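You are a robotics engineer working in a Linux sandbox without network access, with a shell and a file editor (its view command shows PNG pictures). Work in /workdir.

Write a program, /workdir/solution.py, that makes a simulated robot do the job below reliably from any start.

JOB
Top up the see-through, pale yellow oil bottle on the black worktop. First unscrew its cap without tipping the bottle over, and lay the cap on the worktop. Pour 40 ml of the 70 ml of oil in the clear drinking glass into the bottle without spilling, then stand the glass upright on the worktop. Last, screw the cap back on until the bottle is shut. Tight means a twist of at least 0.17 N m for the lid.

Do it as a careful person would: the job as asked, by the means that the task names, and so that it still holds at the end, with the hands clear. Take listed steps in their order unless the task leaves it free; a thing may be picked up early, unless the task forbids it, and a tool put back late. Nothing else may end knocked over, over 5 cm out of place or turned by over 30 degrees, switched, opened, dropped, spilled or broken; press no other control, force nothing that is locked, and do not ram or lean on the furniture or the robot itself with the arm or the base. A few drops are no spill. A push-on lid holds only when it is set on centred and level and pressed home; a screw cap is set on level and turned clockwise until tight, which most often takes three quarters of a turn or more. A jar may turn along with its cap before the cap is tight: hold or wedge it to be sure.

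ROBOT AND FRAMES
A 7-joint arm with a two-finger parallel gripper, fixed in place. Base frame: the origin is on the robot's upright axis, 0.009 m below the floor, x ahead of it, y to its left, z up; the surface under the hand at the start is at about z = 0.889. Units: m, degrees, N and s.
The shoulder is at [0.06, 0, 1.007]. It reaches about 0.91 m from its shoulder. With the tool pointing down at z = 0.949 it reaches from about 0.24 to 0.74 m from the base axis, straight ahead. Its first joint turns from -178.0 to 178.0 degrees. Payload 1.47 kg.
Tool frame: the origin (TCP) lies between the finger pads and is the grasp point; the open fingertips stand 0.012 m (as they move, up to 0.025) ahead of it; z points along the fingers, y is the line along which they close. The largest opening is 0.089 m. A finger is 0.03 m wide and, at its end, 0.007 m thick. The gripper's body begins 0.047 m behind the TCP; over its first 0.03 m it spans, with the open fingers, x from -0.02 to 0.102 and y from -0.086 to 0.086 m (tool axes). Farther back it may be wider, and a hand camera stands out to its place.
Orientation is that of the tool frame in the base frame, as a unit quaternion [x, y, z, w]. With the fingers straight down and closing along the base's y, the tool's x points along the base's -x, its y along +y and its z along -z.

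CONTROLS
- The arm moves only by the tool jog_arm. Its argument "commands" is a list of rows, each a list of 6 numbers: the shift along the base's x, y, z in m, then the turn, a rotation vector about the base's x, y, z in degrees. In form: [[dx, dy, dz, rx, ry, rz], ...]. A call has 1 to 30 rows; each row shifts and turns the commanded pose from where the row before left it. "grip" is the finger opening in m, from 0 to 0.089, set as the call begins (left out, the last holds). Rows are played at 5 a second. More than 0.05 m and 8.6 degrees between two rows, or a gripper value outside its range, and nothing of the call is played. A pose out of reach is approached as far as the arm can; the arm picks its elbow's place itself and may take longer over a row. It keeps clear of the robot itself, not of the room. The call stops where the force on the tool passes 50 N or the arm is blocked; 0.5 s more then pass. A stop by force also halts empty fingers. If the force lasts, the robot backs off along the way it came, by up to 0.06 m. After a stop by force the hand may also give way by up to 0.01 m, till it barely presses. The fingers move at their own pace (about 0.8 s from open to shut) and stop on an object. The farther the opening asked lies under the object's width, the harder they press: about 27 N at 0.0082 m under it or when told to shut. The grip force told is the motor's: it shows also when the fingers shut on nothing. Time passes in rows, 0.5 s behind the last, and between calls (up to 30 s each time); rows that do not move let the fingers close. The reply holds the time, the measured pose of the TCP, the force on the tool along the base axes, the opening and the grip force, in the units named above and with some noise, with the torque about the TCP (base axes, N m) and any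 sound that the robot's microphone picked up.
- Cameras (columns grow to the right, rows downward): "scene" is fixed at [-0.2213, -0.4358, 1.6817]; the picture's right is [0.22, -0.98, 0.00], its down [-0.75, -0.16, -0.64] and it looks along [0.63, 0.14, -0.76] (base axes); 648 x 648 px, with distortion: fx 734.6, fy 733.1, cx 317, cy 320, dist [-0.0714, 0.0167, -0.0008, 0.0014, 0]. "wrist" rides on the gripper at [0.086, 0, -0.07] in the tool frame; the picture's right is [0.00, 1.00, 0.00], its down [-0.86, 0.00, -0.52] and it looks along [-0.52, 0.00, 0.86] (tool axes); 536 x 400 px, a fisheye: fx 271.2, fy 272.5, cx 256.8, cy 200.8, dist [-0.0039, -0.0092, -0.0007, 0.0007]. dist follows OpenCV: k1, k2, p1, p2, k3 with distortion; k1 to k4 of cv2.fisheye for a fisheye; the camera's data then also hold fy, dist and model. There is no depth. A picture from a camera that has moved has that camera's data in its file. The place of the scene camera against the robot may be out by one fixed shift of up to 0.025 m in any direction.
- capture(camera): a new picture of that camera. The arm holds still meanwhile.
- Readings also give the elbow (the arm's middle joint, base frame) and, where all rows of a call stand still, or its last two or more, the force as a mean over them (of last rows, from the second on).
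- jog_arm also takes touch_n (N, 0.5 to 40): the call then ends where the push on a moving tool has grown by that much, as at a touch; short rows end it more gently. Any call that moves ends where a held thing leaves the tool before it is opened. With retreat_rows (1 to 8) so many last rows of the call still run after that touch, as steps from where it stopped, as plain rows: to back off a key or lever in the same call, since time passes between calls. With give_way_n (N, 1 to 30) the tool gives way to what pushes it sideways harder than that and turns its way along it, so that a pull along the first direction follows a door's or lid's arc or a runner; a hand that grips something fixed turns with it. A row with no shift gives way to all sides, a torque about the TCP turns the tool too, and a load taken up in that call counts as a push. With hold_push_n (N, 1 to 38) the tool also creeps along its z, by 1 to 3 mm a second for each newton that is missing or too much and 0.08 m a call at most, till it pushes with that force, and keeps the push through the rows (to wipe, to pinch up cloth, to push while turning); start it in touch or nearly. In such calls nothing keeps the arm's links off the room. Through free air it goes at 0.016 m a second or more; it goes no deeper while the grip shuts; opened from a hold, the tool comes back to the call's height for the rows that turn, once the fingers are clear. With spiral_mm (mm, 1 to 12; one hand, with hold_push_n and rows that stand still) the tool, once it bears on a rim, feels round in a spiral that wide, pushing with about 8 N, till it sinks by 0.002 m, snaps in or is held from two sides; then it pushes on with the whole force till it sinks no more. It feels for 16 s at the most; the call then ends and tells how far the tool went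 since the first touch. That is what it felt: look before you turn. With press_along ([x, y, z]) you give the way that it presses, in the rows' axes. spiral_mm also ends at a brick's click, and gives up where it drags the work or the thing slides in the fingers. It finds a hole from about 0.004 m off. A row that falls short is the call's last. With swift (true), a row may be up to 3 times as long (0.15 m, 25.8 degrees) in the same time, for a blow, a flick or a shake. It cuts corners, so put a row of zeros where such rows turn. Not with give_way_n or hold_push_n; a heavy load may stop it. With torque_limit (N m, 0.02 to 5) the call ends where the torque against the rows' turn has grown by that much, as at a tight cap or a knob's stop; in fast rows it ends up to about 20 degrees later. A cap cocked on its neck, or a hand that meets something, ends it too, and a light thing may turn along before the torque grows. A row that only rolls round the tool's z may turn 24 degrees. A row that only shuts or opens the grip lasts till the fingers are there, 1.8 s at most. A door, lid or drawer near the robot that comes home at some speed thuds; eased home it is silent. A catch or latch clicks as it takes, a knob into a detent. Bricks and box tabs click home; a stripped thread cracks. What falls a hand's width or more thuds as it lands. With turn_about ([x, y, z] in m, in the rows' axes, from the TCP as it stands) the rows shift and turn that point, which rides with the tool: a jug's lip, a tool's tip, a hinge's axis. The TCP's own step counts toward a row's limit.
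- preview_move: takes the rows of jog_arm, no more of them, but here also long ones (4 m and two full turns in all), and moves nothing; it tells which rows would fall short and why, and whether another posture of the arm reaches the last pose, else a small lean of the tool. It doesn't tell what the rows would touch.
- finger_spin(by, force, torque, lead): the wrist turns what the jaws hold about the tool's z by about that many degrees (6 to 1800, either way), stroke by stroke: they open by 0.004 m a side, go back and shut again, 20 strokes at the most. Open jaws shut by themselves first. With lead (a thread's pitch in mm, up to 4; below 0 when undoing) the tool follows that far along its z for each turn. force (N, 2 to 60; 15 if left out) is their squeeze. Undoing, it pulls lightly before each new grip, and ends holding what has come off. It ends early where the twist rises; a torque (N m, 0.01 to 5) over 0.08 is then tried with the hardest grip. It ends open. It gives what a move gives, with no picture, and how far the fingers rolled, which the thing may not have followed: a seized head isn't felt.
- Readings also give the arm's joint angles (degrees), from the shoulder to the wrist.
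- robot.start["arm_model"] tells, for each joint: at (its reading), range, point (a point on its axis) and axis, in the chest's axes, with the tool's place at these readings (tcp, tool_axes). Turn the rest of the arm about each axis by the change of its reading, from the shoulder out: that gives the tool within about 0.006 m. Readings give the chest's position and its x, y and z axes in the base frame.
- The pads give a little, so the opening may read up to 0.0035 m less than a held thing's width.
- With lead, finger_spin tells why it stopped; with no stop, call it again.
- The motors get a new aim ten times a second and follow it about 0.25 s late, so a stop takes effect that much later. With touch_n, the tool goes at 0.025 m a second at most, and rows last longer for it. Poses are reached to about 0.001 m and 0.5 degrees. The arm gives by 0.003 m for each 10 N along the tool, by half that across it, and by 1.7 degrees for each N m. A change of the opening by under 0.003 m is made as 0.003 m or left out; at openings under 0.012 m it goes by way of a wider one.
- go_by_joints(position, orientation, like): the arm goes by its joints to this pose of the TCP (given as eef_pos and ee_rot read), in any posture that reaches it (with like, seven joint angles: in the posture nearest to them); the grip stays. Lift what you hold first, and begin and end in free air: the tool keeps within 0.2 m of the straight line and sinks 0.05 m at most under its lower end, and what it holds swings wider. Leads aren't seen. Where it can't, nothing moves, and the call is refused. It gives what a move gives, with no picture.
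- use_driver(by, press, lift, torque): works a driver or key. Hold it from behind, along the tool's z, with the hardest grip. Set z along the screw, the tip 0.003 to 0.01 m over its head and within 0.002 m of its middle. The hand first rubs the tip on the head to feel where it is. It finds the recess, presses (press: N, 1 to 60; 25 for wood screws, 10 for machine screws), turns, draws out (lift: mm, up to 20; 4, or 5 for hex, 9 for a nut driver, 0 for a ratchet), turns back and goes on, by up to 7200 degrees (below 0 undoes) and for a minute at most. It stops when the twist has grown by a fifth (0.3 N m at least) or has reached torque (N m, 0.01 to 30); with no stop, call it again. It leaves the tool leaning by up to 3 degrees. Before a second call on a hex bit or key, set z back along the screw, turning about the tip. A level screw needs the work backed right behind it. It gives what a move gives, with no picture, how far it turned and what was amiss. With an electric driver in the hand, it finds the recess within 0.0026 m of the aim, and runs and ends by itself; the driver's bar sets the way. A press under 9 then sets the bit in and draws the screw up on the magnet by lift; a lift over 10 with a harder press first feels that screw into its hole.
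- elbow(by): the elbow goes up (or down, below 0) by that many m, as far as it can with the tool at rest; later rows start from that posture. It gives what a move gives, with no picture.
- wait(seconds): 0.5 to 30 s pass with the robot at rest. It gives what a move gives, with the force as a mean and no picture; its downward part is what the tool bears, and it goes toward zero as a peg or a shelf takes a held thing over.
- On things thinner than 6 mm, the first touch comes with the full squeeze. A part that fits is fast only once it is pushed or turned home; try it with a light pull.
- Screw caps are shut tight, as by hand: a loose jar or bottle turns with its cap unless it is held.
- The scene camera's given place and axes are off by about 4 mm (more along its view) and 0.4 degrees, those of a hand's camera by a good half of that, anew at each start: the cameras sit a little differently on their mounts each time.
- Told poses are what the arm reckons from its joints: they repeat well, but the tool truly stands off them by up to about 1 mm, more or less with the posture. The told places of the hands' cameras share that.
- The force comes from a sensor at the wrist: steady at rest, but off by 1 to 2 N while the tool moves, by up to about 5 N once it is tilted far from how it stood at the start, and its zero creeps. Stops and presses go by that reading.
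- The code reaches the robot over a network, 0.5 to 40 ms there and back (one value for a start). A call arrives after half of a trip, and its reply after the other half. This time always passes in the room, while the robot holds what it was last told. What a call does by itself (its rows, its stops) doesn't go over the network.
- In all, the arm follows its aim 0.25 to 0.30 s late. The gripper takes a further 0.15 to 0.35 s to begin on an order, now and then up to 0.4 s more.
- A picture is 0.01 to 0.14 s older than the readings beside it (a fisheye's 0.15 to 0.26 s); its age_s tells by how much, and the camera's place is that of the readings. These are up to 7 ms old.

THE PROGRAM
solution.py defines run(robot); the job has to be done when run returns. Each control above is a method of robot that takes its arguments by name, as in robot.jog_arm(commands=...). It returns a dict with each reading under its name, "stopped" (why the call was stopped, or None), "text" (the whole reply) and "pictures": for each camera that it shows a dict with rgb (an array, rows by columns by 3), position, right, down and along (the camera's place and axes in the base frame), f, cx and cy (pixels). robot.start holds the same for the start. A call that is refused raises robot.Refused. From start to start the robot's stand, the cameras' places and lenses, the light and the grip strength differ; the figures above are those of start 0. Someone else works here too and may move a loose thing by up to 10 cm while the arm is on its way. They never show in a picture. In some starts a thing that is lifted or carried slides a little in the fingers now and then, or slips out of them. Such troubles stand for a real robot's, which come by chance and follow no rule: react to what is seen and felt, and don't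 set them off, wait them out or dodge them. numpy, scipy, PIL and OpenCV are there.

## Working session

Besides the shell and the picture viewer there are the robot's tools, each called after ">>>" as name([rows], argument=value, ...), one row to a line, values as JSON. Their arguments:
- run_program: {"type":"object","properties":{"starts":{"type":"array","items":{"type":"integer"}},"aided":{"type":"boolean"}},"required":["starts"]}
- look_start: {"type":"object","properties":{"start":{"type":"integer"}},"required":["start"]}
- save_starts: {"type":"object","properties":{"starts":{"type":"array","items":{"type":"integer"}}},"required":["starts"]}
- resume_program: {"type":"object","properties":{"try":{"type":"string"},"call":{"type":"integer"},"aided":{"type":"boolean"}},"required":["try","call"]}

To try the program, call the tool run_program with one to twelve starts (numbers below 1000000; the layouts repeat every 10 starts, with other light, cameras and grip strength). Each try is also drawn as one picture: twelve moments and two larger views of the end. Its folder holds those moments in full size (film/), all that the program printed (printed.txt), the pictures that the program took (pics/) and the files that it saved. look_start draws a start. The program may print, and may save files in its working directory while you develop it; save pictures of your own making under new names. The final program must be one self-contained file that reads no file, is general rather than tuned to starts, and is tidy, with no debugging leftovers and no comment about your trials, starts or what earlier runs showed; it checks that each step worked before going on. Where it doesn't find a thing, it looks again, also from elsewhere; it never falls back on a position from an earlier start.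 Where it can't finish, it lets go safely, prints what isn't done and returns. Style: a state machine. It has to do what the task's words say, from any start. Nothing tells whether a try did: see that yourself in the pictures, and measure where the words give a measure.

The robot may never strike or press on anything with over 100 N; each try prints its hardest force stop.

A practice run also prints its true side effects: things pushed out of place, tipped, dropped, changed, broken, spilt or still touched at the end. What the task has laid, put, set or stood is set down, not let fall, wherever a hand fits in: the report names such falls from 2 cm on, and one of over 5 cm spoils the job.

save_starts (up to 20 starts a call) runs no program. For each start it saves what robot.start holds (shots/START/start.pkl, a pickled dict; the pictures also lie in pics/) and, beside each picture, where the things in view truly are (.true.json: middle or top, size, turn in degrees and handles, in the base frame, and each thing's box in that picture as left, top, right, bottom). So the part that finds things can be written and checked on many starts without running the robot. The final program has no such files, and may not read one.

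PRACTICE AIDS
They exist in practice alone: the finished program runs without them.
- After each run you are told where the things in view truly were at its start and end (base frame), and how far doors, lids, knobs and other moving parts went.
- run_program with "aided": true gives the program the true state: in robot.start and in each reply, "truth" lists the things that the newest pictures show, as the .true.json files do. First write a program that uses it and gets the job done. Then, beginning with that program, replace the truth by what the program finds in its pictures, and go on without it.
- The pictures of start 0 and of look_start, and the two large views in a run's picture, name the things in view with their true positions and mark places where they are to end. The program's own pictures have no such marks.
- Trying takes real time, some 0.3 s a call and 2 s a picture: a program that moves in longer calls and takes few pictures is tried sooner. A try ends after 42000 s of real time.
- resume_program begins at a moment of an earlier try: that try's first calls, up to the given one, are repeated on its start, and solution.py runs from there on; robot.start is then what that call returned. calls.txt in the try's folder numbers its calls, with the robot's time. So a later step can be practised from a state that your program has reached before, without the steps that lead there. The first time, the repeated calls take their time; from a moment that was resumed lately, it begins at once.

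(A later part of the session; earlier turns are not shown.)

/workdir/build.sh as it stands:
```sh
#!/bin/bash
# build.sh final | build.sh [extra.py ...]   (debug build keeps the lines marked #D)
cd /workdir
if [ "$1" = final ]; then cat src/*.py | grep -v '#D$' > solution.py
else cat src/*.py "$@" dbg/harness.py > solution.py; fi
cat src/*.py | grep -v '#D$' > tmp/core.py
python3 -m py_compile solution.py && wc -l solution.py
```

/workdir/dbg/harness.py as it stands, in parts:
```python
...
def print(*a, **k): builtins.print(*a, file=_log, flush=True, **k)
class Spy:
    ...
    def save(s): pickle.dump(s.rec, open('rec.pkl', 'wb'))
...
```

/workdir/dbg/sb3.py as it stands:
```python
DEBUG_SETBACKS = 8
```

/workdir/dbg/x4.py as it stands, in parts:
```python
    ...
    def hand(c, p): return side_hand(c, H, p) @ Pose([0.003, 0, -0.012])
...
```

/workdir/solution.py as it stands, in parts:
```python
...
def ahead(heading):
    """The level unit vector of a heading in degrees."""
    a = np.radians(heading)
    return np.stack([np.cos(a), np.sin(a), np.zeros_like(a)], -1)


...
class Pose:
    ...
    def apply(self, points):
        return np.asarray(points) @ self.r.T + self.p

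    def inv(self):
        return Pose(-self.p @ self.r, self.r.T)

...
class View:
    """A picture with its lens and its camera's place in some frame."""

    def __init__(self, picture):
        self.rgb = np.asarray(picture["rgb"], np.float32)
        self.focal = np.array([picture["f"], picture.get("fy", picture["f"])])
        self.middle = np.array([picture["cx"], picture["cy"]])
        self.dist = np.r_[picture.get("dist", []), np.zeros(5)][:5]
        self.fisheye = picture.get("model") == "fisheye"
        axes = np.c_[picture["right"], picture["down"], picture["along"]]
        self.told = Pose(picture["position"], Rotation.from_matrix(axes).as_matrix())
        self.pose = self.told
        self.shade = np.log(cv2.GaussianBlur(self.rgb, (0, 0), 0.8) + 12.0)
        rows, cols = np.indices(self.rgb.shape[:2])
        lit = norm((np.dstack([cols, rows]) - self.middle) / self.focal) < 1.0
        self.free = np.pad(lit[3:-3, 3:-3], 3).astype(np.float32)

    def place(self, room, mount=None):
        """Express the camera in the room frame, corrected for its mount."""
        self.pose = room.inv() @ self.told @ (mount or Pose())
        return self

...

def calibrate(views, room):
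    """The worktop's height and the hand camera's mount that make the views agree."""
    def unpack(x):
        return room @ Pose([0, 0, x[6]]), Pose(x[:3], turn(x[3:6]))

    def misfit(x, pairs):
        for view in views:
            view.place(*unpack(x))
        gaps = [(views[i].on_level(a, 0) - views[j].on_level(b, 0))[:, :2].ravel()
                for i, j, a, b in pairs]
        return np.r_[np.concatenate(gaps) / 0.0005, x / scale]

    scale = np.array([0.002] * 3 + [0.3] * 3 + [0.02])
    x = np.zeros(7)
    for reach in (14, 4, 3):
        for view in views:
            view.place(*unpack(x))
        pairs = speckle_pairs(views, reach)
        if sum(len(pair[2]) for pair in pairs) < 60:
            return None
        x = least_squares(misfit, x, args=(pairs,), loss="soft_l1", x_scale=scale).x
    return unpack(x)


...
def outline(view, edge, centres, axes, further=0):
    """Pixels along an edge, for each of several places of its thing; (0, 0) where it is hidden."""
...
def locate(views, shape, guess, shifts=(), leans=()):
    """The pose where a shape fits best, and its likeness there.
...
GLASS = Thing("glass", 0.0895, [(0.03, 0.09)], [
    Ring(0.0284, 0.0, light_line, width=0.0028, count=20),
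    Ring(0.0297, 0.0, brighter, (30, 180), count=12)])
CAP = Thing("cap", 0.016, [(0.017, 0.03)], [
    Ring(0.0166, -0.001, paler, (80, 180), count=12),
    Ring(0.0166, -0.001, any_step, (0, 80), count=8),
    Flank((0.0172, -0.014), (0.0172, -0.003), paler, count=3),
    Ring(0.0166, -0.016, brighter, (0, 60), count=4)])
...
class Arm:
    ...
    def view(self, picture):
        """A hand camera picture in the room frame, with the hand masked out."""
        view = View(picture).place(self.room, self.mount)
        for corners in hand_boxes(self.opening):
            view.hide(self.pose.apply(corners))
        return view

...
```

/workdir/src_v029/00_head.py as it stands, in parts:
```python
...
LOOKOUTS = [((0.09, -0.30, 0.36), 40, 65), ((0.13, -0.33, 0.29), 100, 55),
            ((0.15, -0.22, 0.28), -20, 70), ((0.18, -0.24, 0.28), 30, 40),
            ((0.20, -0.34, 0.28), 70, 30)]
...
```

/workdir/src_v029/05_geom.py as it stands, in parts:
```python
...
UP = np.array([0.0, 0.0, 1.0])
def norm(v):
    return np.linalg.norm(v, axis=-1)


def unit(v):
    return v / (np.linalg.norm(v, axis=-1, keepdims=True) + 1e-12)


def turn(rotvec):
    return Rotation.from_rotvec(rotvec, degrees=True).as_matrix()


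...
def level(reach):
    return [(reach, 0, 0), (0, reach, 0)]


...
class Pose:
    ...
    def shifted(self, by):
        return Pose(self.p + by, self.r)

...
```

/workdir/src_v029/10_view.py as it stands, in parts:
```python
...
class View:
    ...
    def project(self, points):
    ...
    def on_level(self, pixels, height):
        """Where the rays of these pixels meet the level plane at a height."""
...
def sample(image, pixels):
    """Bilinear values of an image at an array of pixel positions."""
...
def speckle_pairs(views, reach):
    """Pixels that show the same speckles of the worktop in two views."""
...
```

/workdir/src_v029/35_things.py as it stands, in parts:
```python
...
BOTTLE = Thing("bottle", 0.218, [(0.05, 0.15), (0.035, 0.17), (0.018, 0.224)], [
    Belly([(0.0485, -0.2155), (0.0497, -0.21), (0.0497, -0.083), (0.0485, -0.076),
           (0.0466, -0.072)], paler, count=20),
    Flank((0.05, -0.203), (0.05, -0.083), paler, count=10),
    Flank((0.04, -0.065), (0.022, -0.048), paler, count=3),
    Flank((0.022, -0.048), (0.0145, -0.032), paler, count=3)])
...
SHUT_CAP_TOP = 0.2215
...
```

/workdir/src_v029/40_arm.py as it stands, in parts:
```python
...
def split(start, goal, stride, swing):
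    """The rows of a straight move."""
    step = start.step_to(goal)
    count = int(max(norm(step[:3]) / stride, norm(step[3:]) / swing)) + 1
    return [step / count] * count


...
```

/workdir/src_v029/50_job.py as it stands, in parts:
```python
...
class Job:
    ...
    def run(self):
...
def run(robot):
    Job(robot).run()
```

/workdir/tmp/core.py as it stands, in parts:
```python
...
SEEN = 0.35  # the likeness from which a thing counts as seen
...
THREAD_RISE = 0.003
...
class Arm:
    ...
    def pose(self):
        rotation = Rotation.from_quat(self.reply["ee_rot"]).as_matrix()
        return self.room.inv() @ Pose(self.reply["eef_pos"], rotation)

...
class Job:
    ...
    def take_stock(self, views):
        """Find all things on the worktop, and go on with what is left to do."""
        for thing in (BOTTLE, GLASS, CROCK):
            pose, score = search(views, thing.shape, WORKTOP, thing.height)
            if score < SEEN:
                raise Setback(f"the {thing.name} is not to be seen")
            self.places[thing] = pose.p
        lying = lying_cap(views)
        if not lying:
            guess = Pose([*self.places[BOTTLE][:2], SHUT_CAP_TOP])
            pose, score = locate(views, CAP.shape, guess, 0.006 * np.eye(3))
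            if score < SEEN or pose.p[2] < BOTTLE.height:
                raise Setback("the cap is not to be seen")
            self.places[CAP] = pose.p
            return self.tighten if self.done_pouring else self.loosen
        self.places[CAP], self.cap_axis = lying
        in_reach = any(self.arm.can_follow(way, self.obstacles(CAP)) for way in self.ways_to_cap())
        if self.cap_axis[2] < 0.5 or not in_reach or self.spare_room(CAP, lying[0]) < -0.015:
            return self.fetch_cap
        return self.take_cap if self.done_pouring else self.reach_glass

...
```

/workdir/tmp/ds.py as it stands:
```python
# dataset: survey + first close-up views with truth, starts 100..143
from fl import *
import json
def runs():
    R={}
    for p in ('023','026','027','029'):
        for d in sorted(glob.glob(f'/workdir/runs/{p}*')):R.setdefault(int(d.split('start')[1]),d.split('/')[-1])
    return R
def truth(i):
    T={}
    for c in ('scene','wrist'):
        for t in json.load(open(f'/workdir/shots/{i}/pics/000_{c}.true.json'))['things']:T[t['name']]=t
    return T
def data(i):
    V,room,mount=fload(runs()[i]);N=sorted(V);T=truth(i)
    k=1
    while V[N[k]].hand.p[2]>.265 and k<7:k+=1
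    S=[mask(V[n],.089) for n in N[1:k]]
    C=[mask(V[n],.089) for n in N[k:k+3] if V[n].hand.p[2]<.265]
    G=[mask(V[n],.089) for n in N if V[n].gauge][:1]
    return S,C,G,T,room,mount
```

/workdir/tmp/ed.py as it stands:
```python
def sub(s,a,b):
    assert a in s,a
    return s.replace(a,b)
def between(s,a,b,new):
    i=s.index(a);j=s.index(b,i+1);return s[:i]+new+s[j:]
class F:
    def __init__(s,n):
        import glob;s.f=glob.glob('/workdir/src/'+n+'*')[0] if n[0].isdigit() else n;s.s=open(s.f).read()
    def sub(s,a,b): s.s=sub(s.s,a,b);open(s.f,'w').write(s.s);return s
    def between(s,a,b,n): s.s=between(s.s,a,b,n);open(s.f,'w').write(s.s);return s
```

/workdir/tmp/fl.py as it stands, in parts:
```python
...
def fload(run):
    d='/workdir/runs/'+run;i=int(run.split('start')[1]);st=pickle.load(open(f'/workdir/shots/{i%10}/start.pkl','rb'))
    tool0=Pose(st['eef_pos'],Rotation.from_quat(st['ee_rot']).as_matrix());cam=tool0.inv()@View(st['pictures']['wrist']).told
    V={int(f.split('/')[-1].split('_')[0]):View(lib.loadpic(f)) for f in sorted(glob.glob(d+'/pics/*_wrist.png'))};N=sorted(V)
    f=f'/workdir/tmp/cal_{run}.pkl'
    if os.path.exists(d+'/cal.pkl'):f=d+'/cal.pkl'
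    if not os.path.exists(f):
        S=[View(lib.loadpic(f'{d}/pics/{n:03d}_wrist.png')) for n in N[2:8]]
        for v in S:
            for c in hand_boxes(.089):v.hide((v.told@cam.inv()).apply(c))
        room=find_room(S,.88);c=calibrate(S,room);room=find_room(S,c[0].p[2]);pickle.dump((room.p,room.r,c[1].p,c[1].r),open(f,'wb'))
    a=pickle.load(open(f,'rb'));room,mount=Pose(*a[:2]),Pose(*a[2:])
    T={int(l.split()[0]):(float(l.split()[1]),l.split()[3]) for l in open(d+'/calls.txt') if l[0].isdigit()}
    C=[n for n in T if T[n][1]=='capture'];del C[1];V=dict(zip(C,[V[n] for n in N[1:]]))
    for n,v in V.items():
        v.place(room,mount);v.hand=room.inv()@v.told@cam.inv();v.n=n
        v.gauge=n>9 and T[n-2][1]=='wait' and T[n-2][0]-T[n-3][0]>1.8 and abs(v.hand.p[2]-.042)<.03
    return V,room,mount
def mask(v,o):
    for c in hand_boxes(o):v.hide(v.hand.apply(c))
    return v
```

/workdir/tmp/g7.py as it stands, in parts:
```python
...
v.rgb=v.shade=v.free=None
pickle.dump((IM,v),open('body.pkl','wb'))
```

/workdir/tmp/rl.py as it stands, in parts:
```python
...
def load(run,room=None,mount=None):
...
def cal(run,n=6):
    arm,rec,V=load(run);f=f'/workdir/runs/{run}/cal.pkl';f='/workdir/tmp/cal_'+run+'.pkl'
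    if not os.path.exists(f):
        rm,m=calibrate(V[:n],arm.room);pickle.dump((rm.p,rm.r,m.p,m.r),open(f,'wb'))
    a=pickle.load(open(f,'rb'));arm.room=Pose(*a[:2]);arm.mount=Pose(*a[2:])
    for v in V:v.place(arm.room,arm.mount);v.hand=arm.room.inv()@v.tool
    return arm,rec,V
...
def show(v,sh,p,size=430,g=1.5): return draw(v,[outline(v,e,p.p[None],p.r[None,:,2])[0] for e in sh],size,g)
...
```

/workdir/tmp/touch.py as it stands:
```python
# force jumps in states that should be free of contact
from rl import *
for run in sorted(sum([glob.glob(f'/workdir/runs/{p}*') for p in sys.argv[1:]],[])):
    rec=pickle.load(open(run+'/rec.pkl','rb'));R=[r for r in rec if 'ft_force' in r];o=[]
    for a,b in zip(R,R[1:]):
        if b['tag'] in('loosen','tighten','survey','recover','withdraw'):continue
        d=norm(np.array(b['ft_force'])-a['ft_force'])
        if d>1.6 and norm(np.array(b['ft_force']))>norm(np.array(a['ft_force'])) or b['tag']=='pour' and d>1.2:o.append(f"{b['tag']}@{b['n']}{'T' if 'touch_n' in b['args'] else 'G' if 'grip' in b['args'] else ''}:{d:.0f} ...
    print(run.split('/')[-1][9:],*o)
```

View /workdir/tmp/a.png

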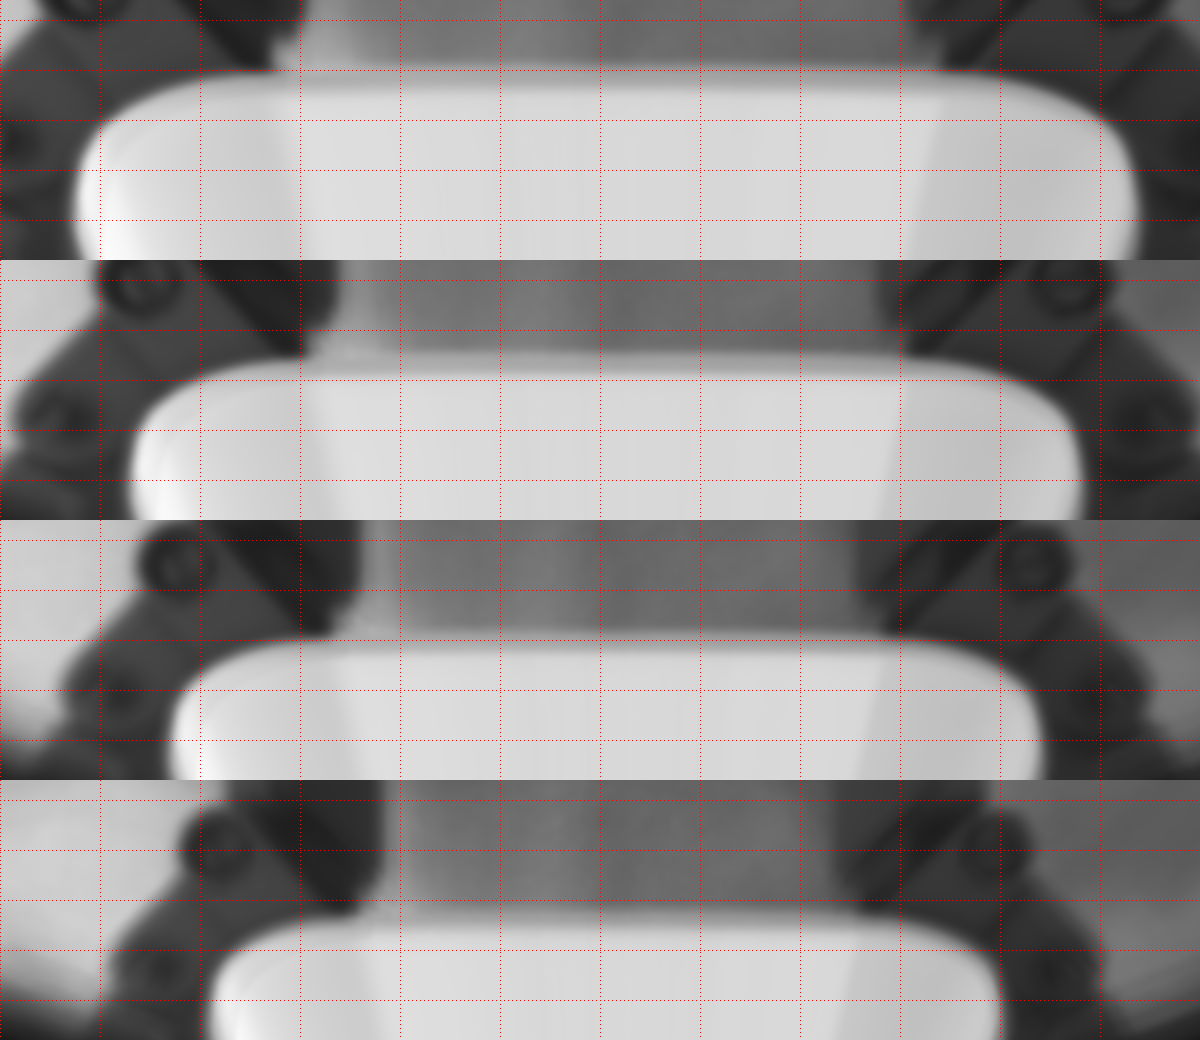

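```bash
cd /workdir/tmp && cat > g9.py <<'P'
from ds import *
IM,v=pickle.load(open('body.pkl','rb'))
def model(q):
    x0,x1,yc,zc,a,b=q;t=np.radians(np.linspace(10,85,12))
    h=np.c_[x0+(x1-x0)*np.sin(t),yc+a*np.sin(t),zc+b*np.cos(t)];return np.stack([h,(h*(1,-1,1))[::-1]])
def edges(g,M,reach=16):
    u=v.project(M);t=unit(np.gradient(u,axis=1));n=np.stack([t[...,1],-t[...,0]],-1);s=np.arange(-reach,reach,.2)
    line=u[...,None,:]+s[:,None]*n[...,None,:];d=sample(g,line-n[...,None,:])-sample(g,line+n[...,None,:])
    return u+s[d.argmax(-1)][...,None]*n,n,d.max(-1)
for flat in (0,1):
  q=np.array([.018,.018,.035,-.057,.0182,.0118]);Q=lambda q:np.r_[q[0],q[1-flat],q[2:]]
  for it in range(2):
    Ed={}
    for i,(g,c,m) in IM.items(): v.pose=c@m;Ed[i]=edges(g,model(q))
    def res(q,i,x=np.zeros(3)):
        g,c,m=IM[i];v.pose=c@m.shifted(x);p,n,d=Ed[i];return (((v.project(model(q))-p)*n).sum(-1)*(p[...,1]<396)).ravel()
    q=Q(least_squares(lambda q:np.concatenate([res(Q(q),i) for i in IM]),q,loss='soft_l1',f_scale=4,x_scale=.001).x)
  print(q*1000);E=[];R=[]
  for i in IM:
    s=least_squares(lambda x:res(q,i,x),np.zeros(3),loss='soft_l1',x_scale=.001);E.append(s.x*1000);R.append(s.fun)
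    if i in(121,125,126,129,132):print(i,E[-1])
  print(np.mean(E,0),np.std(E,0));R=np.array(R);print(R.mean(0).round(1));print(R.std(0).round(1));print(min(e[2].min() for e in Ed.values()),max(e[0][...,1].max() for e in Ed.values()))
P
python3 g9.py
```

```text
[  4.0636   2.6781  59.6279 -53.1059   5.4647   6.2891]
121 [-0.2079  1.218  -0.8957]
125 [-0.6674  0.235  -0.7676]
126 [0.1012 1.6666 0.6379]
129 [-1.1728  0.1439  0.9859]
132 [-1.49   -3.2043 -1.1834]
[-0.4693 -0.0166 -0.0705] [0.4225 0.776  1.0295]
[ 0.2 -0.   0.1  0.1  0.  -0.1 -0.2 -0.1 -0.   0.   0.1 -0.1 -0.1  0.1  0.   0.1  0.1  0.1  0.  -0.  -0.  -0.  -0.2 -0.1]
[0.4 0.3 0.2 0.2 0.2 0.2 0.2 0.2 0.2 0.2 0.2 0.2 0.2 0.2 0.2 0.2 0.1 0.2 0.1 0.2 0.2 0.2 0.3 0.3]
0.61840534 397.4841556966537
[ 15.1861  15.1861  33.4359 -54.4297  21.5563  10.6216]
121 [ 0.1332  0.6707 -0.4068]
125 [-0.9948 -0.2112 -0.8355]
126 [-0.1662  1.3864  0.4418]
129 [-0.9866 -0.2137 -0.1712]
132 [-1.6473 -2.9555 -1.1893]
[-0.5365 -0.0273 -0.0463] [0.4046 0.6521 0.605 ]
[-0.2 -0.1  0.   0.  -0.  -0.  -0.   0.  -0.1  0.   0.2 -0.1 -0.2  0.1  0.2 -0.  -0.1 -0.1  0.1  0.1 -0.   0.1  0.1  0.1]
[0.3 0.2 0.2 0.2 0.2 0.2 0.2 0.2 0.1 0.1 0.1 0.2 0.2 0.2 0.1 0.1 0.1 0.2 0.2 0.3 0.2 0.3 0.2 0.2]
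0.5548072 397.3897941884346
```

```bash
cd /workdir/tmp && python3 - <<'P'
from ed import *
f=F('10')
f.sub('''    def __init__(self, picture):
        self.rgb''','''    def __init__(self, picture, tool=None):
        self.tool = tool  # in the base frame, if the camera rides on it
        self.rgb''')
f.sub('''def calibrate(views, room):
    """The worktop's height and the hand camera's mount that make the views agree."""''','''def shoulders(views, room):
    """The pixels where the two rounded shoulders of the hand's white body should show."""
    arc = (0.0152, 0.0334, -0.0544) + ahead(np.linspace(80, 5, 12))[:, [2, 0, 1]] * (0, 0.0216, 0.0106)
    points = np.stack([arc, arc[::-1] * (1, -1, 1)])
    return np.mean([view.project((room.inv() @ view.tool).apply(points)) for view in views], 0)


def trace_bright(views, curves):
    """Points near these curves where all the views step from bright to dark, and the normals."""
    grey = np.exp(np.mean([view.shade.mean(2) for view in views], 0))
    normals = unit(np.gradient(curves, axis=1))[..., ::-1] * (1, -1)
    offsets = np.arange(-30, 30, 0.2)
    across = curves + offsets[:, None, None, None] * normals
    steps = sample(grey, across - normals) - sample(grey, across + normals)
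    return curves + offsets[steps.argmax(0), None] * normals, normals


def calibrate(views, room):
    """The worktop's height and the camera's mount that fit the speckles and the hand's outline."""''')
f.sub('''    def misfit(x, pairs):''','''    def misfit(x, pairs, marks, normals):''')
f.sub('''        return np.r_[np.concatenate(gaps) / 0.0005, x / scale]''','''        misses = ((shoulders(views, unpack(x)[0]) - marks) * normals).sum(-1)
        in_picture = marks[..., 1] < len(views[0].rgb) - 4
        return np.r_[np.concatenate(gaps) / 0.0005, misses[in_picture] / 0.1, x / scale]''')
f.sub('''        x = least_squares(misfit, x, args=(pairs,), loss="soft_l1", x_scale=scale).x''','''        traced = trace_bright(views, shoulders(views, unpack(x)[0]))
        x = least_squares(misfit, x, args=(pairs, *traced), loss="soft_l1", x_scale=scale).x''')
F('40').sub("view = View(picture).place(self.room, self.mount)","view = View(picture, self.room @ self.pose).place(self.room, self.mount)")
F('fl.py').sub("v.n=n\n","v.n=n;v.tool=room@v.hand\n").sub("        for v in S:\n","        for v in S:\n            v.tool=v.told@cam.inv()\n")
F('g9.py').sub("d=sample(g,line-n","g=np.exp(g);d=sample(g,line-n").sub("for flat in (0,1)","for flat in (1,)")
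P
python3 g9.py | head -1
cd .. && cp solution.py tmp/keep.py && ./build.sh final && cp tmp/keep.py solution.py && cd tmp && cat > g10.py <<'P'
from ds import *
from multiprocessing import Pool
def one(i):
    S,C,G,T,room,mount=data(i);z=T['table glass']['foot_top_z'][0];m0=mount
    room,mount=calibrate(S,Pose([*room.p[:2],.88],room.r))
    for v in S+C+G:v.place(room,mount)
    u=shoulders(S,room);mk,n=trace_bright(S,u);r=abs(((u-mk)*n).sum(-1))[mk[...,1]<396]
    b=room.inv().apply([*T['olive oil bottle']['centre'][:2],z+.2215]);g=room.inv().apply([*T['table glass']['centre'][:2],z+.0895])
    e=[1000*(room.p[2]-z)]
    for W,t,p in ((S,CAP,b),(C[1:],CAP,b),(G,GLASS,g)): e+=list(1000*(locate(W,t.shape,Pose(p),.005*np.eye(3))[0].p-p)) if W else [np.nan]*3
    return np.r_[e,1000*(mount.p-m0.p),np.median(r),r.max()]
if __name__=='__main__':
    cv2.setNumThreads(1);E=np.array(Pool(2).map(one,list(runs())));np.set_printoptions(precision=2);np.save('E.npy',E)
    print('roomz | survey cap | close cap | glass | mount change | px');print(np.nanmean(E,0));print(np.nanstd(E,0));print(np.nanmax(abs(E),0))
    for i in (125,126,129,132):print(i,E[i-100])
    print('glass z seen - nominal',np.nanstd(E[:,9]-E[:,0]),np.nanmax(abs(E[:,9]-E[:,0])))
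P
OMP_NUM_THREADS=1 timeout 560 python3 g10.py
```

```text
[ 14.972   14.972   33.764  -54.5417  21.2256  10.6489]
1486 solution.py
roomz | survey cap | close cap | glass | mount change | px
[ 0.33 -1.21 -0.79  1.58 -0.01  0.07  0.05 -0.04 -0.52  0.5  -0.48 -0.21  0.02  0.26  0.87]
[0.69 1.24 0.95 0.81 0.54 0.67 0.83 0.57 0.5  0.57 0.41 0.65 0.31 0.13 0.48]
[2.17 4.82 2.63 2.85 1.34 1.75 1.79 1.5  1.4  1.68 1.32 3.03 1.   0.7  2.4 ]
125 [ 0.92 -2.33  0.42  0.73 -1.    1.13 -1.37 -0.49  0.28 -0.46 -0.67 -0.02 -0.13  0.5   2.2 ]
126 [-0.53  1.55  0.45  1.3   0.79 -0.45  1.11  1.04 -0.67  1.04 -0.13  1.27  0.16  0.2   0.4 ]
129 [ 1.04 -1.8  -1.95  1.82 -0.13  0.13 -0.94 -0.52  0.11 -0.26 -0.94 -0.41 -0.01  0.3   0.8 ]
132 [ 2.17 -4.82 -1.5  -0.4    nan   nan   nan   nan   nan   nan -1.32 -3.03 -0.25  0.6   2.  ]
glass z seen - nominal 0.7484216436462313 2.2638162301530373
```

```bash
cd /workdir/tmp && cat > g11.py <<'P'
from ds import *
from multiprocessing import Pool
def one(run):
    V,room,mount=fload(run);N=sorted(V);o=[]
    at=lambda n:min(norm(V[n].hand.p-np.array(l[0])) for l in LOOKOUTS)<.04
    sets=[];cur=[]
    for n in N:
        if at(n):
            cur.append(n)
            if norm(V[n].hand.p-np.array(LOOKOUTS[-1][0]))<.04:sets.append(cur);cur=[]
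    for k,ns in enumerate([s for s in sets if len(s)>2][:2]):
        S=[mask(V[n],.089) for n in ns]
        if k==0: room,mount=calibrate([mask(V[N[1]],.089)]+S,room)
        for v in S:v.place(room,mount)
        b,sb=locate(S,BOTTLE.shape,Pose([.325,-.095,.218]),level(.03));p,s=locate(S,CAP.shape,Pose([*b.p[:2],SHUT_CAP_TOP]),.006*np.eye(3))
        o.append((k,run[:3]+run[9:],round(s,2),round(1000*float(p.p[2]),1),round(1000*float(norm((p.p-b.p)[:2])),1)))
    return o
if __name__=='__main__':
    cv2.setNumThreads(1);R=sum(Pool(2).map(one,list(runs().values())+['026_start100','028_start118']),[])
    a=np.array([r[2:] for r in R if r[0]==0]);print('capped',a.min(0),a.mean(0),a.max(0))
    for r in R:
        if r[0]:print(r)
P
OMP_NUM_THREADS=1 timeout 560 python3 g11.py
```

```text
capped [  0.5 217.6   0.1] [  0.5593 222.313    0.95  ] [  0.62 224.     2.8 ]
(1, '023103', 0.43, 212.1, 4.1)
(1, '026111', 0.42, 213.9, 2.9)
(1, '026115', 0.43, 214.1, 2.2)
(1, '026119', 0.4, 215.3, 1.2)
(1, '027128', 0.41, 213.4, 3.4)
(1, '027129', 0.4, 211.7, 4.1)
(1, '029132', 0.61, 217.9, 2.7)
(1, '026100', 0.4, 213.9, 2.8)
(1, '028118', 0.4, 215.8, 0.2)
```

```bash
cd /workdir/tmp && python3 - <<'P'
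from ed import *
F('10').sub('''    arc = (0.0152, 0.0334, -0.0544) + ahead(np.linspace(80, 5, 12))[:, [2, 0, 1]] * (0, 0.0216, 0.0106)
''','''    centre, radii = (0.015, 0.0338, -0.0545), (0, 0.0212, 0.0106)
    arc = centre + radii * ahead(np.linspace(80, 5, 12))[:, [2, 0, 1]]
''')
F('50').sub('''            if score < SEEN or pose.p[2] < BOTTLE.height:
''','''            bare_neck = self.shut_top is not None and pose.p[2] < self.shut_top - THREAD_RISE
            if score < SEEN or bare_neck:
''')
P
cd .. && ./build.sh dbg/sb3.py && awk 'length>100' tmp/core.py
```

```text
1588 solution.py
```

>>> run_program(starts=[132,126,129,125], aided=true)

```text
start 132: the program ran to its end; ended at 663 s after 475 calls; force stops 0; side effects: none; picture: runs/033_start132/film.png
truly, at the start (base frame, m): olive oil bottle middle [0.287, 0.586, 0.985], turned 46.0 degrees; table glass middle [0.339, 0.315, 0.921], turned 46.0 degrees; end worktop top [0.381, 0.362, 0.876], turned -44.0 degrees; souvenir magnet middle [-0.109, 0.462, 1.272], turned -44.0 degrees; calendar magnet middle [-0.114, 0.467, 1.178], turned -44.0 degrees; palm magnet middle [-0.187, 0.536, 1.322], turned -44.0 degrees; round magnet middle [-0.187, 0.534, 1.179], turned -44.0 degrees; wooden lid middle [0.148, 0.469, 0.965], turned 46.0 degrees; lid middle [0.287, 0.586, 1.089], turned 46.0 degrees; salt crock middle [0.148, 0.469, 0.913], turned 46.0 degrees; flower magnet middle [-0.276, 0.621, 1.314], turned -44.0 degrees; freezer door middle [-0.256, 0.643, 1.383], turned to 0.0 degrees (shut 0.0, open 110.0)
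truly, at the end (base frame, m): olive oil bottle middle [0.281, 0.588, 0.985], turned 41.0 degrees; table glass middle [0.34, 0.317, 0.921], turned 47.0 degrees; end worktop top [0.381, 0.362, 0.876], turned -44.0 degrees; lid middle [0.281, 0.588, 1.089], turned 111.0 degrees; wooden lid middle [0.148, 0.469, 0.965], turned 46.0 degrees; salt crock middle [0.148, 0.469, 0.913], turned 46.0 degrees; kitchen top drawer middle [0.322, 0.43, 0.764], slid to 0.0 (shut 0.0, open 0.405)
truly, parts that move: freezer door turns from 0 (shut) to 110 (open) degrees: 0 at the start, 0 to 0 on the way, 0 at the end; kitchen top drawer slides from 0 (shut) to 405 (open) mm: 0 at the start, 0 to 0 on the way, 0 at the end; kitchen upper drawer slides from 0 (shut) to 405 (open) mm: 0 at the start, 0 to 0 on the way, 0 at the end; kitchen lower drawer slides from 0 (shut) to 405 (open) mm: 0 at the start, 0 to 0 on the way, 0 at the end

start 126: the program ran to its end; ended at 691 s after 491 calls; force stops 0; side effects: none; picture: runs/033_start126/film.png
truly, at the start (base frame, m): olive oil bottle middle [0.659, 0.231, 0.983], turned 3.0 degrees; table glass middle [0.512, -0.003, 0.919], turned 3.0 degrees; end worktop top [0.575, 0.003, 0.874], turned -87.0 degrees
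truly, at the end (base frame, m): olive oil bottle middle [0.663, 0.236, 0.983], turned -4.0 degrees; table glass middle [0.512, 0.001, 0.919], turned 4.0 degrees; end worktop top [0.575, 0.003, 0.874], turned -87.0 degrees; lid middle [0.663, 0.236, 1.087], turned 64.0 degrees; wooden lid middle [0.478, 0.241, 0.963], turned 3.0 degrees; salt crock middle [0.478, 0.241, 0.911], turned 3.0 degrees

start 129: the program ran to its end; ended at 690 s after 478 calls; force stops 0; side effects: none; picture: runs/033_start129/film.png
truly, at the start (base frame, m): olive oil bottle middle [0.328, 0.542, 0.998], turned 46.0 degrees; table glass middle [0.38, 0.271, 0.934], turned 46.0 degrees; end worktop top [0.422, 0.318, 0.889], turned -44.0 degrees; lid middle [0.328, 0.542, 1.103], turned 46.0 degrees; wooden lid middle [0.189, 0.426, 0.978], turned 46.0 degrees; souvenir magnet middle [-0.068, 0.419, 1.286], turned -44.0 degrees; calendar magnet middle [-0.073, 0.424, 1.192], turned -44.0 degrees
truly, at the end (base frame, m): olive oil bottle middle [0.32, 0.547, 0.998], turned 39.0 degrees; table glass middle [0.379, 0.27, 0.934], turned 47.0 degrees; end worktop top [0.422, 0.318, 0.889], turned -44.0 degrees; lid middle [0.32, 0.547, 1.103], turned 108.0 degrees; wooden lid middle [0.189, 0.426, 0.978], turned 46.0 degrees; salt crock middle [0.189, 0.426, 0.927], turned 46.0 degrees; kitchen top drawer middle [0.363, 0.387, 0.778], slid to 0.0 (shut 0.0, open 0.405)
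truly, parts that move: kitchen top drawer slides from 0 (shut) to 405 (open) mm: 0 at the start, 0 to 0 on the way, 0 at the end; kitchen upper drawer slides from 0 (shut) to 405 (open) mm: 0 at the start, 0 to 0 on the way, 0 at the end; kitchen lower drawer slides from 0 (shut) to 405 (open) mm: 0 at the start, 0 to 0 on the way, 0 at the end

start 125: the program ran to its end; ended at 705 s after 503 calls; force stops 0; side effects: none; picture: runs/033_start125/film.png
truly, at the start (base frame, m): olive oil bottle middle [0.249, 0.594, 0.987], turned 51.0 degrees; table glass middle [0.324, 0.328, 0.923], turned 51.0 degrees; end worktop top [0.362, 0.378, 0.878], turned -39.0 degrees
truly, at the end (base frame, m): olive oil bottle middle [0.244, 0.598, 0.987], turned 31.0 degrees; table glass middle [0.322, 0.322, 0.923], turned 52.0 degrees; end worktop top [0.362, 0.378, 0.878], turned -39.0 degrees; lid middle [0.244, 0.598, 1.092], turned 104.0 degrees; wooden lid middle [0.12, 0.466, 0.967], turned 51.0 degrees; salt crock middle [0.12, 0.466, 0.916], turned 51.0 degrees; kitchen top drawer middle [0.297, 0.442, 0.767], slid to 0.0 (shut 0.0, open 0.405)
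truly, parts that move: kitchen top drawer slides from 0 (shut) to 405 (open) mm: 0 at the start, 0 to 0 on the way, 0 at the end; kitchen upper drawer slides from 0 (shut) to 405 (open) mm: 0 at the start, 0 to 0 on the way, 0 at the end; kitchen lower drawer slides from 0 (shut) to 405 (open) mm: 0 at the start, 0 to 0 on the way, 0 at the end
```

```bash
cd /workdir; tmp/brief.sh 4 | sed 's/<lying[^>]*>//g' | cut -c1-700; cd tmp; python3 touch.py 033; cd ..; ./build.sh final && awk 'length>100' solution.py; grep -n -i 'debug\|#D' solution.py; cp solution.py tmp/final_034.py; md5sum solution.py
```

```text
== 033_start125
[survey@0]  [loosen@21] 0.03/36 0.01/22 -0.02/22 0.06/22 0.00/22 0.06/22 [lift_cap@184] [lay_cap@205] [reach_glass@223] [gauge@229] oil 70.4 [lift_glass@235] [pour@243] [stand_glass@281] [gauge@287] oil 29.7 [take_cap@294] [seat_cap@311] landed[-0.0007 0.3193 -0.0941 0.2244] [tighten@325] -0.04/22 0.04/22 0.07/22 0.01/22 0.22/34 0.15/34 0.37/34 [withdraw@498] <41 ml of the 70 ml in the glass are poured.> <The bottle is shut with a twist of 0.37 N m.> <calls 503 clock None cpu 40>
   min score@call/max err@call: seen bottle 0.48@250/2.0@21; seen glass 0.66@232/0.9@228; seen crock 0.62@21/4.0@21; seen cap 0.56@327/2.6@481; held cap 0.65@207/1.2@217; held glass 0.48@277/1.7@277
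== 033_start126
[survey@0]  [loosen@21] 0.10/36 0.02/22 0.05/22 0.04/22 -0.02/22 0.02/22 [lift_cap@191] [lay_cap@212] [reach_glass@228] [gauge@234] oil 69.8 [lift_glass@240] [pour@248] [stand_glass@285] [gauge@291] oil 27.9 [take_cap@298] [seat_cap@315] landed[ 0.0015 0.3274 -0.0971 0.2249] [tighten@329] -0.01/22 0.06/22 0.03/22 0.03/22 0.22/34 0.34/34 [withdraw@486] <42 ml of the 70 ml in the glass are poured.> <The bottle is shut with a twist of 0.34 N m.> <calls 491 clock None cpu 43>
   min score@call/max err@call: seen bottle 0.47@255/3.9@252; seen glass 0.68@237/1.7@297; seen crock 0.61@21/3.8@21; seen cap 0.56@331/3.0@384; held cap 0.6@321/1.8@315; held glass 0.49@282/1.9@288
== 033_start129
[survey@0]  [loosen@21] 0.04/36 0.03/22 0.04/22 0.01/22 0.03/22 0.03/22 [lift_cap@185] [lay_cap@206] [reach_glass@221] [gauge@227] oil 70.2 [lift_glass@233] [pour@241] [stand_glass@278] [gauge@284] oil 31.0 [take_cap@291] [seat_cap@308] landed[-0.0006 0.3138 -0.0915 0.2241] [tighten@322] 0.00/22 0.03/22 0.01/22 0.00/22 0.25/34 0.34/34 [withdraw@473] <39 ml of the 70 ml in the glass are poured.> <The bottle is shut with a twist of 0.34 N m.> <calls 478 clock None cpu 44>
   min score@call/max err@call: seen bottle 0.47@248/3.2@245; seen glass 0.64@287/1.8@290; seen crock 0.59@21/3.9@21; seen cap 0.46@327/3.5@327; held cap 0.57@208/1.7@314; held glass 0.5@245/2.1@245
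== 033_start132
[survey@0]  [loosen@21] -0.01/36 0.03/22 -0.02/22 0.05/22 0.02/22 -0.04/22 [lift_cap@181] [lay_cap@202] [reach_glass@218] [gauge@224] oil 70.0 [lift_glass@230] [pour@238] slid@264 [stand_glass@275] [gauge@281] oil 28.0 [take_cap@291] [seat_cap@308] slid@311 slid@314 landed[-0.0023 0.3133 -0.0912 0.2238] [tighten@322] -0.01/22 0.02/22 -0.00/22 -0.08/22 0.30/34 0.19/34 [withdraw@470] <42 ml of the 70 ml in the glass are poured.> <The bottle is shut with a twist of 0.30 N m.> <calls 475 clock None cpu 40>
   min score@call/max err@call: seen bottle 0.39@245/7.7@242; seen glass 0.54@223/2.8@223; seen crock 0.61@21/7.5@21; seen cap 0.48@324/4.5@21; held cap 0.63@204/3.2@204; held glass 0.48@272/4.2@242
125 lift_glass@241:3 pour@280:1 take_cap@305G:3 seat_cap@322T:3
126 pour@249:1 stand_glass@290T:2
129 lift_glass@239:2
132 lift_glass@236:2 seat_cap@319T:2
1488 solution.py
d880f783ad55310a5af8ba0e281c0091  solution.py
```

```bash
cd /workdir/tmp && grep 'seen bottle' ../runs/033_start132/log.txt | cut -c1-110; cat > g12.py <<'P'
from ds import *
from multiprocessing import Pool
def cal2(views,room,mode,allv):
    f0,c0=views[0].focal.copy(),views[0].middle.copy();n=len(views)
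    scale=np.array([.002]*3+[.3]*3+[.02]+([.005,2,2] if 'f' in mode else [])+([.0005]*3+[.08]*3)*(n*('p' in mode)))
    def put(x,V):
        r,m=room@Pose([0,0,x[6]]),Pose(x[:3],turn(x[3:6]))
        for k,v in enumerate(V):
            mm=m
            if 'p' in mode and V is views: d=x[-6*n:].reshape(n,6)[k];mm=m@Pose(d[:3],turn(d[3:]))
            v.place(r,mm)
            if 'f' in mode:v.focal,v.middle=f0*(1+x[7]),c0+x[8:10]
        return r,m
    def misfit(x,pairs,marks,normals):
        r,m=put(x,views)
        gaps=[(views[i].on_level(a,0)-views[j].on_level(b,0))[:,:2].ravel() for i,j,a,b in pairs]
        misses=((shoulders(views,r)-marks)*normals).sum(-1)[marks[...,1]<396]
        return np.r_[np.concatenate(gaps)/.0005,misses/.1,x/scale]
    x=np.zeros(len(scale))
    for reach in (14,4,3):
        r,m=put(x,views);pairs=speckle_pairs(views,reach);tr=trace_bright(views,shoulders(views,r))
        s=least_squares(misfit,x,args=(pairs,*tr),loss='soft_l1',x_scale=scale,max_nfev=15);x=s.x
    k=2*sum(len(p[2]) for p in pairs)
    return (*put(x,allv),[k/2,.5*np.median(abs(s.fun[:k]))]+([100*x[7],*x[8:10]] if 'f' in mode else []))
def one(a):
    i,mode=a;S,C,G,T,room,mount=data(i);z=T['table glass']['foot_top_z'][0]
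    room,mount,ex=cal2(S,Pose([*room.p[:2],.88],room.r),mode,S+C+G)
    b=room.inv().apply([*T['olive oil bottle']['centre'][:2],z+.2215]);g=room.inv().apply([*T['table glass']['centre'][:2],z+.0895])
    e=[1000*(room.p[2]-z)]
    for W,t,p in ((S,CAP,b),(C[1:],CAP,b),(G,GLASS,g)): e+=list(1000*(locate(W,t.shape,Pose(p),.005*np.eye(3))[0].p-p)) if W else [np.nan]*3
    return np.r_[e,ex]
if __name__=='__main__':
  cv2.setNumThreads(1);np.set_printoptions(precision=2)
  for mode in sys.argv[1:]:
    E=np.array(Pool(2).map(one,[(i,mode) for i in runs()]))
    print(mode,'roomz | survey cap | close cap | glass | n, resid, lens');print(np.nanmean(E,0));print(np.nanstd(E,0));print(np.nanmax(abs(E),0))
    for i in (126,129,132):print(i,E[i-100],flush=True)
P
sed -i "s/    return R$/    R[132]='033_start132';return R/" ds.py; OMP_NUM_THREADS=1 timeout 575 python3 g12.py f p
```

```text
   21 seen bottle [312.9 -95.5 218. ] s0.66 err [-5.5 -3.6  2.4] tilt 0.0/0 yaw 46.0
   24 seen bottle [312.4 -95.  218. ] s0.61 err [-6.  -3.2  2.4] tilt 0.0/0 yaw 46.0
   24 seen bottle [312.4 -95.  218. ] s0.61 err [-6.  -3.1  2.4] tilt 0.0/0 yaw 46.0
   242 seen bottle [310.  -91.7 218. ] s0.63 err [-7.7 -1.9  2.4] tilt 0.0/0 yaw 50.0
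   242 seen bottle [310.1 -91.6 218. ] s0.63 err [-7.6 -1.8  2.4] tilt 0.0/0 yaw 50.0
   245 seen bottle [313.9 -90.8 218. ] s0.39 err [-3.8 -1.   2.4] tilt 0.0/0 yaw 50.0
   245 seen bottle [313.9 -90.8 218. ] s0.39 err [-3.8 -1.   2.4] tilt 0.0/0 yaw 50.0
   245 seen bottle [310.3 -91.4 218. ] s0.45 err [-7.4 -1.7  2.4] tilt 0.0/0 yaw 50.0
   311 seen bottle [312.  -94.6 218. ] s0.52 err [-5.7 -4.9  2.4] tilt 0.0/0 yaw 50.0
   311 seen bottle [312.  -94.6 218. ] s0.52 err [-5.7 -4.9  2.4] tilt 0.0/0 yaw 50.0
   314 seen bottle [314.1 -92.8 218. ] s0.51 err [-3.6 -3.1  2.4] tilt 0.0/0 yaw 50.0
   314 seen bottle [314.1 -92.7 218. ] s0.51 err [-3.6 -3.   2.4] tilt 0.0/0 yaw 50.0
f roomz | survey cap | close cap | glass | n, resid, lens
[   0.35   -1.31   -0.9     1.61   -0.15   -0.02   -0.07   -0.09   -0.72    0.43 1398.61    0.22    0.04    0.44    0.47]
[  0.74   1.34   0.96   0.83   0.59   0.68   0.95   0.59   0.58   0.71 168.56   0.07   0.14   0.69   0.6 ]
[   2.78    5.      3.3     3.05    1.65    1.88    4.08    1.59    1.9     2.46 1603.      0.51    0.34    3.38    1.84]
126 [  -0.31    1.8     0.57    1.      0.81   -0.75    1.11    1.27   -1.      1.16 1503.      0.38    0.11    1.27    1.4 ]
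129 [   1.14   -1.08   -1.93    1.55   -0.38    0.     -0.69   -0.66   -0.21   -0.03 1337.      0.26    0.16   -0.16    0.37]
132 [   2.78   -5.     -2.02   -0.85   -1.2     0.55   -4.08   -0.94    0.65   -2.46 1426.      0.51   -0.13    3.38    1.84]
p roomz | survey cap | close cap | glass | n, resid, lens
[   2.64   -1.51   -0.97    1.53   -0.27    0.29   -0.12   -0.28   -0.5     0.42 1385.82    0.11]
[  1.01   1.37   1.07   0.75   0.6    0.71   0.82   0.63   0.58   0.59 167.91   0.03]
[   5.89    4.62    3.2     2.93    1.75    1.83    2.74    1.67    1.5     1.46 1600.      0.19]
126 [   3.43    1.73    1.15    0.2     0.75   -0.4     0.65    1.11   -0.71    0.74 1497.      0.13]
129 [   3.11   -1.67   -1.42    1.68   -0.46    0.38   -0.79   -0.84    0.1    -0.12 1335.      0.13]
132 [   1.16   -4.27   -2.23    0.15   -1.75    1.08   -2.74   -1.67    0.84   -0.99 1444.      0.14]
```

```bash
cd /workdir/tmp && cat > g13.py <<'P'
from fl import *
np.set_printoptions(precision=1)
Z=[]
for d in sorted(sum([glob.glob(f'/workdir/runs/{p}*') for p in sys.argv[1:]],[])):
    run=d.split('/')[-1];rec=pickle.load(open(d+'/rec.pkl','rb'));a=pickle.load(open(d+'/cal.pkl','rb'));room=Pose(*a[:2]);S=pickle.load(open(d+'/states.pkl','rb'))
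    tr=lambda r,n:room.inv().apply([t for t in r['truth'] if t['name']==n][0]['centre'])
    n0=min(n for n in S if S[n][1]=='pour');capb=S[min(n for n in S if S[n][1]=='lay_cap')][2]['places'][('Thing','bottle')]
    P=[r for r in rec if r['tag']=='pour' and 'seen' in r];B=[[s[1] for s in r['seen'] if s[0]=='bottle'] for r in P[:2]];t=tr(P[0],'olive oil bottle')
    g=np.mean([Pose(*r['seen'][0][1:3]).apply(-.04475*UP)-tr(r,'table glass') for r in P[1:5]],0)
    Q=[r for r in rec if r['tag']=='seat_cap' and 'seen' in r];sb=[s[1] for s in Q[1]['seen'] if s[0]=='bottle'][-1];c=Pose(*Q[2]['seen'][0][1:3]).apply(-.008*UP)-tr(Q[2],'lid')
    z=1000*np.concatenate([(x-t-g)[:2] for x in (capb,B[0][-1],B[1][1],B[1][-1])]+[(x-t-c)[:2] for x in (capb,sb)]+[g[:2]]);Z.append(z);print(run,z)
Z=np.array(Z);print('relative to held thing: cap-based, view1, view42, joint | seat: cap-based, seen | glass err');print(Z.mean(0));print(Z.std(0))
P
python3 g13.py 021 028 033
```

```text
Traceback (most recent call last):
  File "/workdir/tmp/g13.py", line 11, in <module>
    z=1000*np.concatenate([(x-t-g)[:2] for x in (capb,B[0][-1],B[1][1],B[1][-1])]+[(x-t-c)[:2] for x in (capb,sb)]+[g[:2]]);Z.append(z);print(run,z)
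                                                               ~~~~^^^
IndexError: list index out of range
```

```bash
cd /workdir/tmp && sed -i 's/B\[1\]\[1\]/B[1][0]/' g13.py && python3 g13.py 021 028 033
```

```text
021_start0 [-0.5  0.6  0.4 -0.8  1.  -0.3  1.  -0.3 -0.6  1.2 -0.  -1.3  1.3 -1.6]
021_start3 [-0.1  0.1  1.8  0.5  1.9  0.5  1.9  0.5 -0.2 -0.   3.1  3.5  0.4 -0.9]
021_start4 [-0.1 -0.1  1.5 -0.5  1.4  0.1  1.4  0.1  1.   0.8  1.8  2.2  0.1 -0.6]
021_start5 [ 0.4 -0.   1.3 -0.4  1.7  0.2  1.7  0.2  0.1 -0.4  2.3  1.4 -0.5 -0.5]
021_start6 [ 0.  -0.2 -0.7 -0.9  0.5 -0.5  0.5 -0.5 -0.   1.2 -0.5  5.2 -0.3 -0.2]
021_start7 [ 0.3  0.2  1.5 -0.7  1.8  0.3  1.8  0.3 -0.1  0.4  2.9  2.1 -0.4  0.9]
028_start118 [ 0.3 -0.2  0.3 -1.7 -0.2 -1.  -0.2 -1.1 -0.8  0.5 -0.9 -0.9 -0.4  0.3]
028_start123 [-0.6  1.1  2.4  1.3  0.8  1.2  1.2  0.9 -0.5 -0.4  0.2  0.4  0.5 -1.2]
028_start124 [-0.7 -0.   0.4 -1.5 -0.3 -0.8  0.1 -1.2 -1.   0.7 -0.9  0.1  1.2 -0.1]
028_start126 [ 0.   0.4  3.4  0.   1.1 -0.3  1.3 -0.2  0.3 -0.6  1.2 -0.6  1.6 -0.4]
028_start129 [ 1.2 -0.  -1.2 -2.5  0.3 -0.8 -0.4 -1.5  0.9  1.3 -0.  -0.7  0.  -0.7]
033_start125 [ 0.6  0.3 -0.4 -1.1  0.7 -0.2  0.2 -0.3  0.2  1.  -0.2  0.6 -1.2  0.7]
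033_start126 [ 0.3  0.5  3.3 -0.4  0.   3.1  1.7 -0.7  0.   0.6  1.3  0.9  0.6 -0.5]
033_start129 [ 0.2  0.1 -1.4 -2.6 -0.5 -0.6 -0.5 -1.8  0.2  1.1 -0.3 -0.3 -0.7 -0.6]
033_start132 [ 1.   1.  -5.3 -2.7 -1.5 -1.8 -5.1 -2.5  1.6  3.2 -0.7 -1.6 -2.4  0.8]
relative to held thing: cap-based, view1, view42, joint | seat: cap-based, seen | glass err
[ 0.2  0.3  0.5 -0.9  0.6 -0.1  0.4 -0.5  0.1  0.7  0.6  0.7 -0.  -0.3]
[0.5 0.4 2.1 1.1 0.9 1.1 1.7 0.9 0.7 0.9 1.3 1.8 1.  0.7]
```

```bash
cd /workdir/tmp && cat > g14.py <<'P'
from fl import *
np.set_printoptions(precision=1)
Z=[]
for d in sorted(sum([glob.glob(f'/workdir/runs/{p}*') for p in sys.argv[1:]],[])):
    run=d.split('/')[-1];rec=pickle.load(open(d+'/rec.pkl','rb'));S=pickle.load(open(d+'/states.pkl','rb'))
    capb=S[min(n for n in S if S[n][1]=='lay_cap')][2]['places'][('Thing','bottle')]
    B=[b for b in ([s[1] for s in r['seen'] if s[0]=='bottle'] for r in rec if r['tag']=='pour' and 'seen' in r) if b]
    Q=[b for b in ([s[1] for s in r['seen'] if s[0]=='bottle'] for r in rec if r['tag']=='seat_cap' and 'seen' in r) if b] or [[capb]]*2
    z=1000*np.concatenate([(x-capb)[:2] for x in (B[0][-1],B[1][1],B[1][-1],Q[1][-1])]);Z.append(z)
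    if abs(z[2:]).max()>2.5:print(run,z)
Z=np.array(Z);print('minus cap-based: view1, view42, joint | seat');print(Z.mean(0));print(Z.std(0))
P
python3 g14.py 023 026
```

```text
Traceback (most recent call last):
  File "/workdir/tmp/g14.py", line 9, in <module>
    z=1000*np.concatenate([(x-capb)[:2] for x in (B[0][-1],B[1][1],B[1][-1],Q[1][-1])]);Z.append(z)
                                                           ~~~~^^^
IndexError: list index out of range
```

```bash
cd /workdir/tmp && sed -i 's/B\[1\]\[1\]/B[1][0]/' g14.py && python3 g14.py 023 026
```

```text
023_start102 [ 1.2 -1.5  3.1 -1.5  3.1 -1.5 -0.1 -0.9]
023_start104 [ 0.7 -0.7  2.8 -1.2  2.8 -1.2  0.3 -0.1]
023_start107 [ 0.4 -1.   3.2 -0.7  3.2 -0.7 -0.6 -0.2]
023_start108 [ 1.  -1.4  4.1 -1.5  4.1 -1.5 -0.  -0.8]
026_start112 [ 1.3 -0.2 -1.   3.   0.1 -0.4 -0.3  0.3]
minus cap-based: view1, view42, joint | seat
[ 0.3 -1.4  1.  -0.8  1.1 -1.1 -0.1 -0.7]
[0.9 0.7 1.3 1.  1.3 0.6 0.3 0.6]
```

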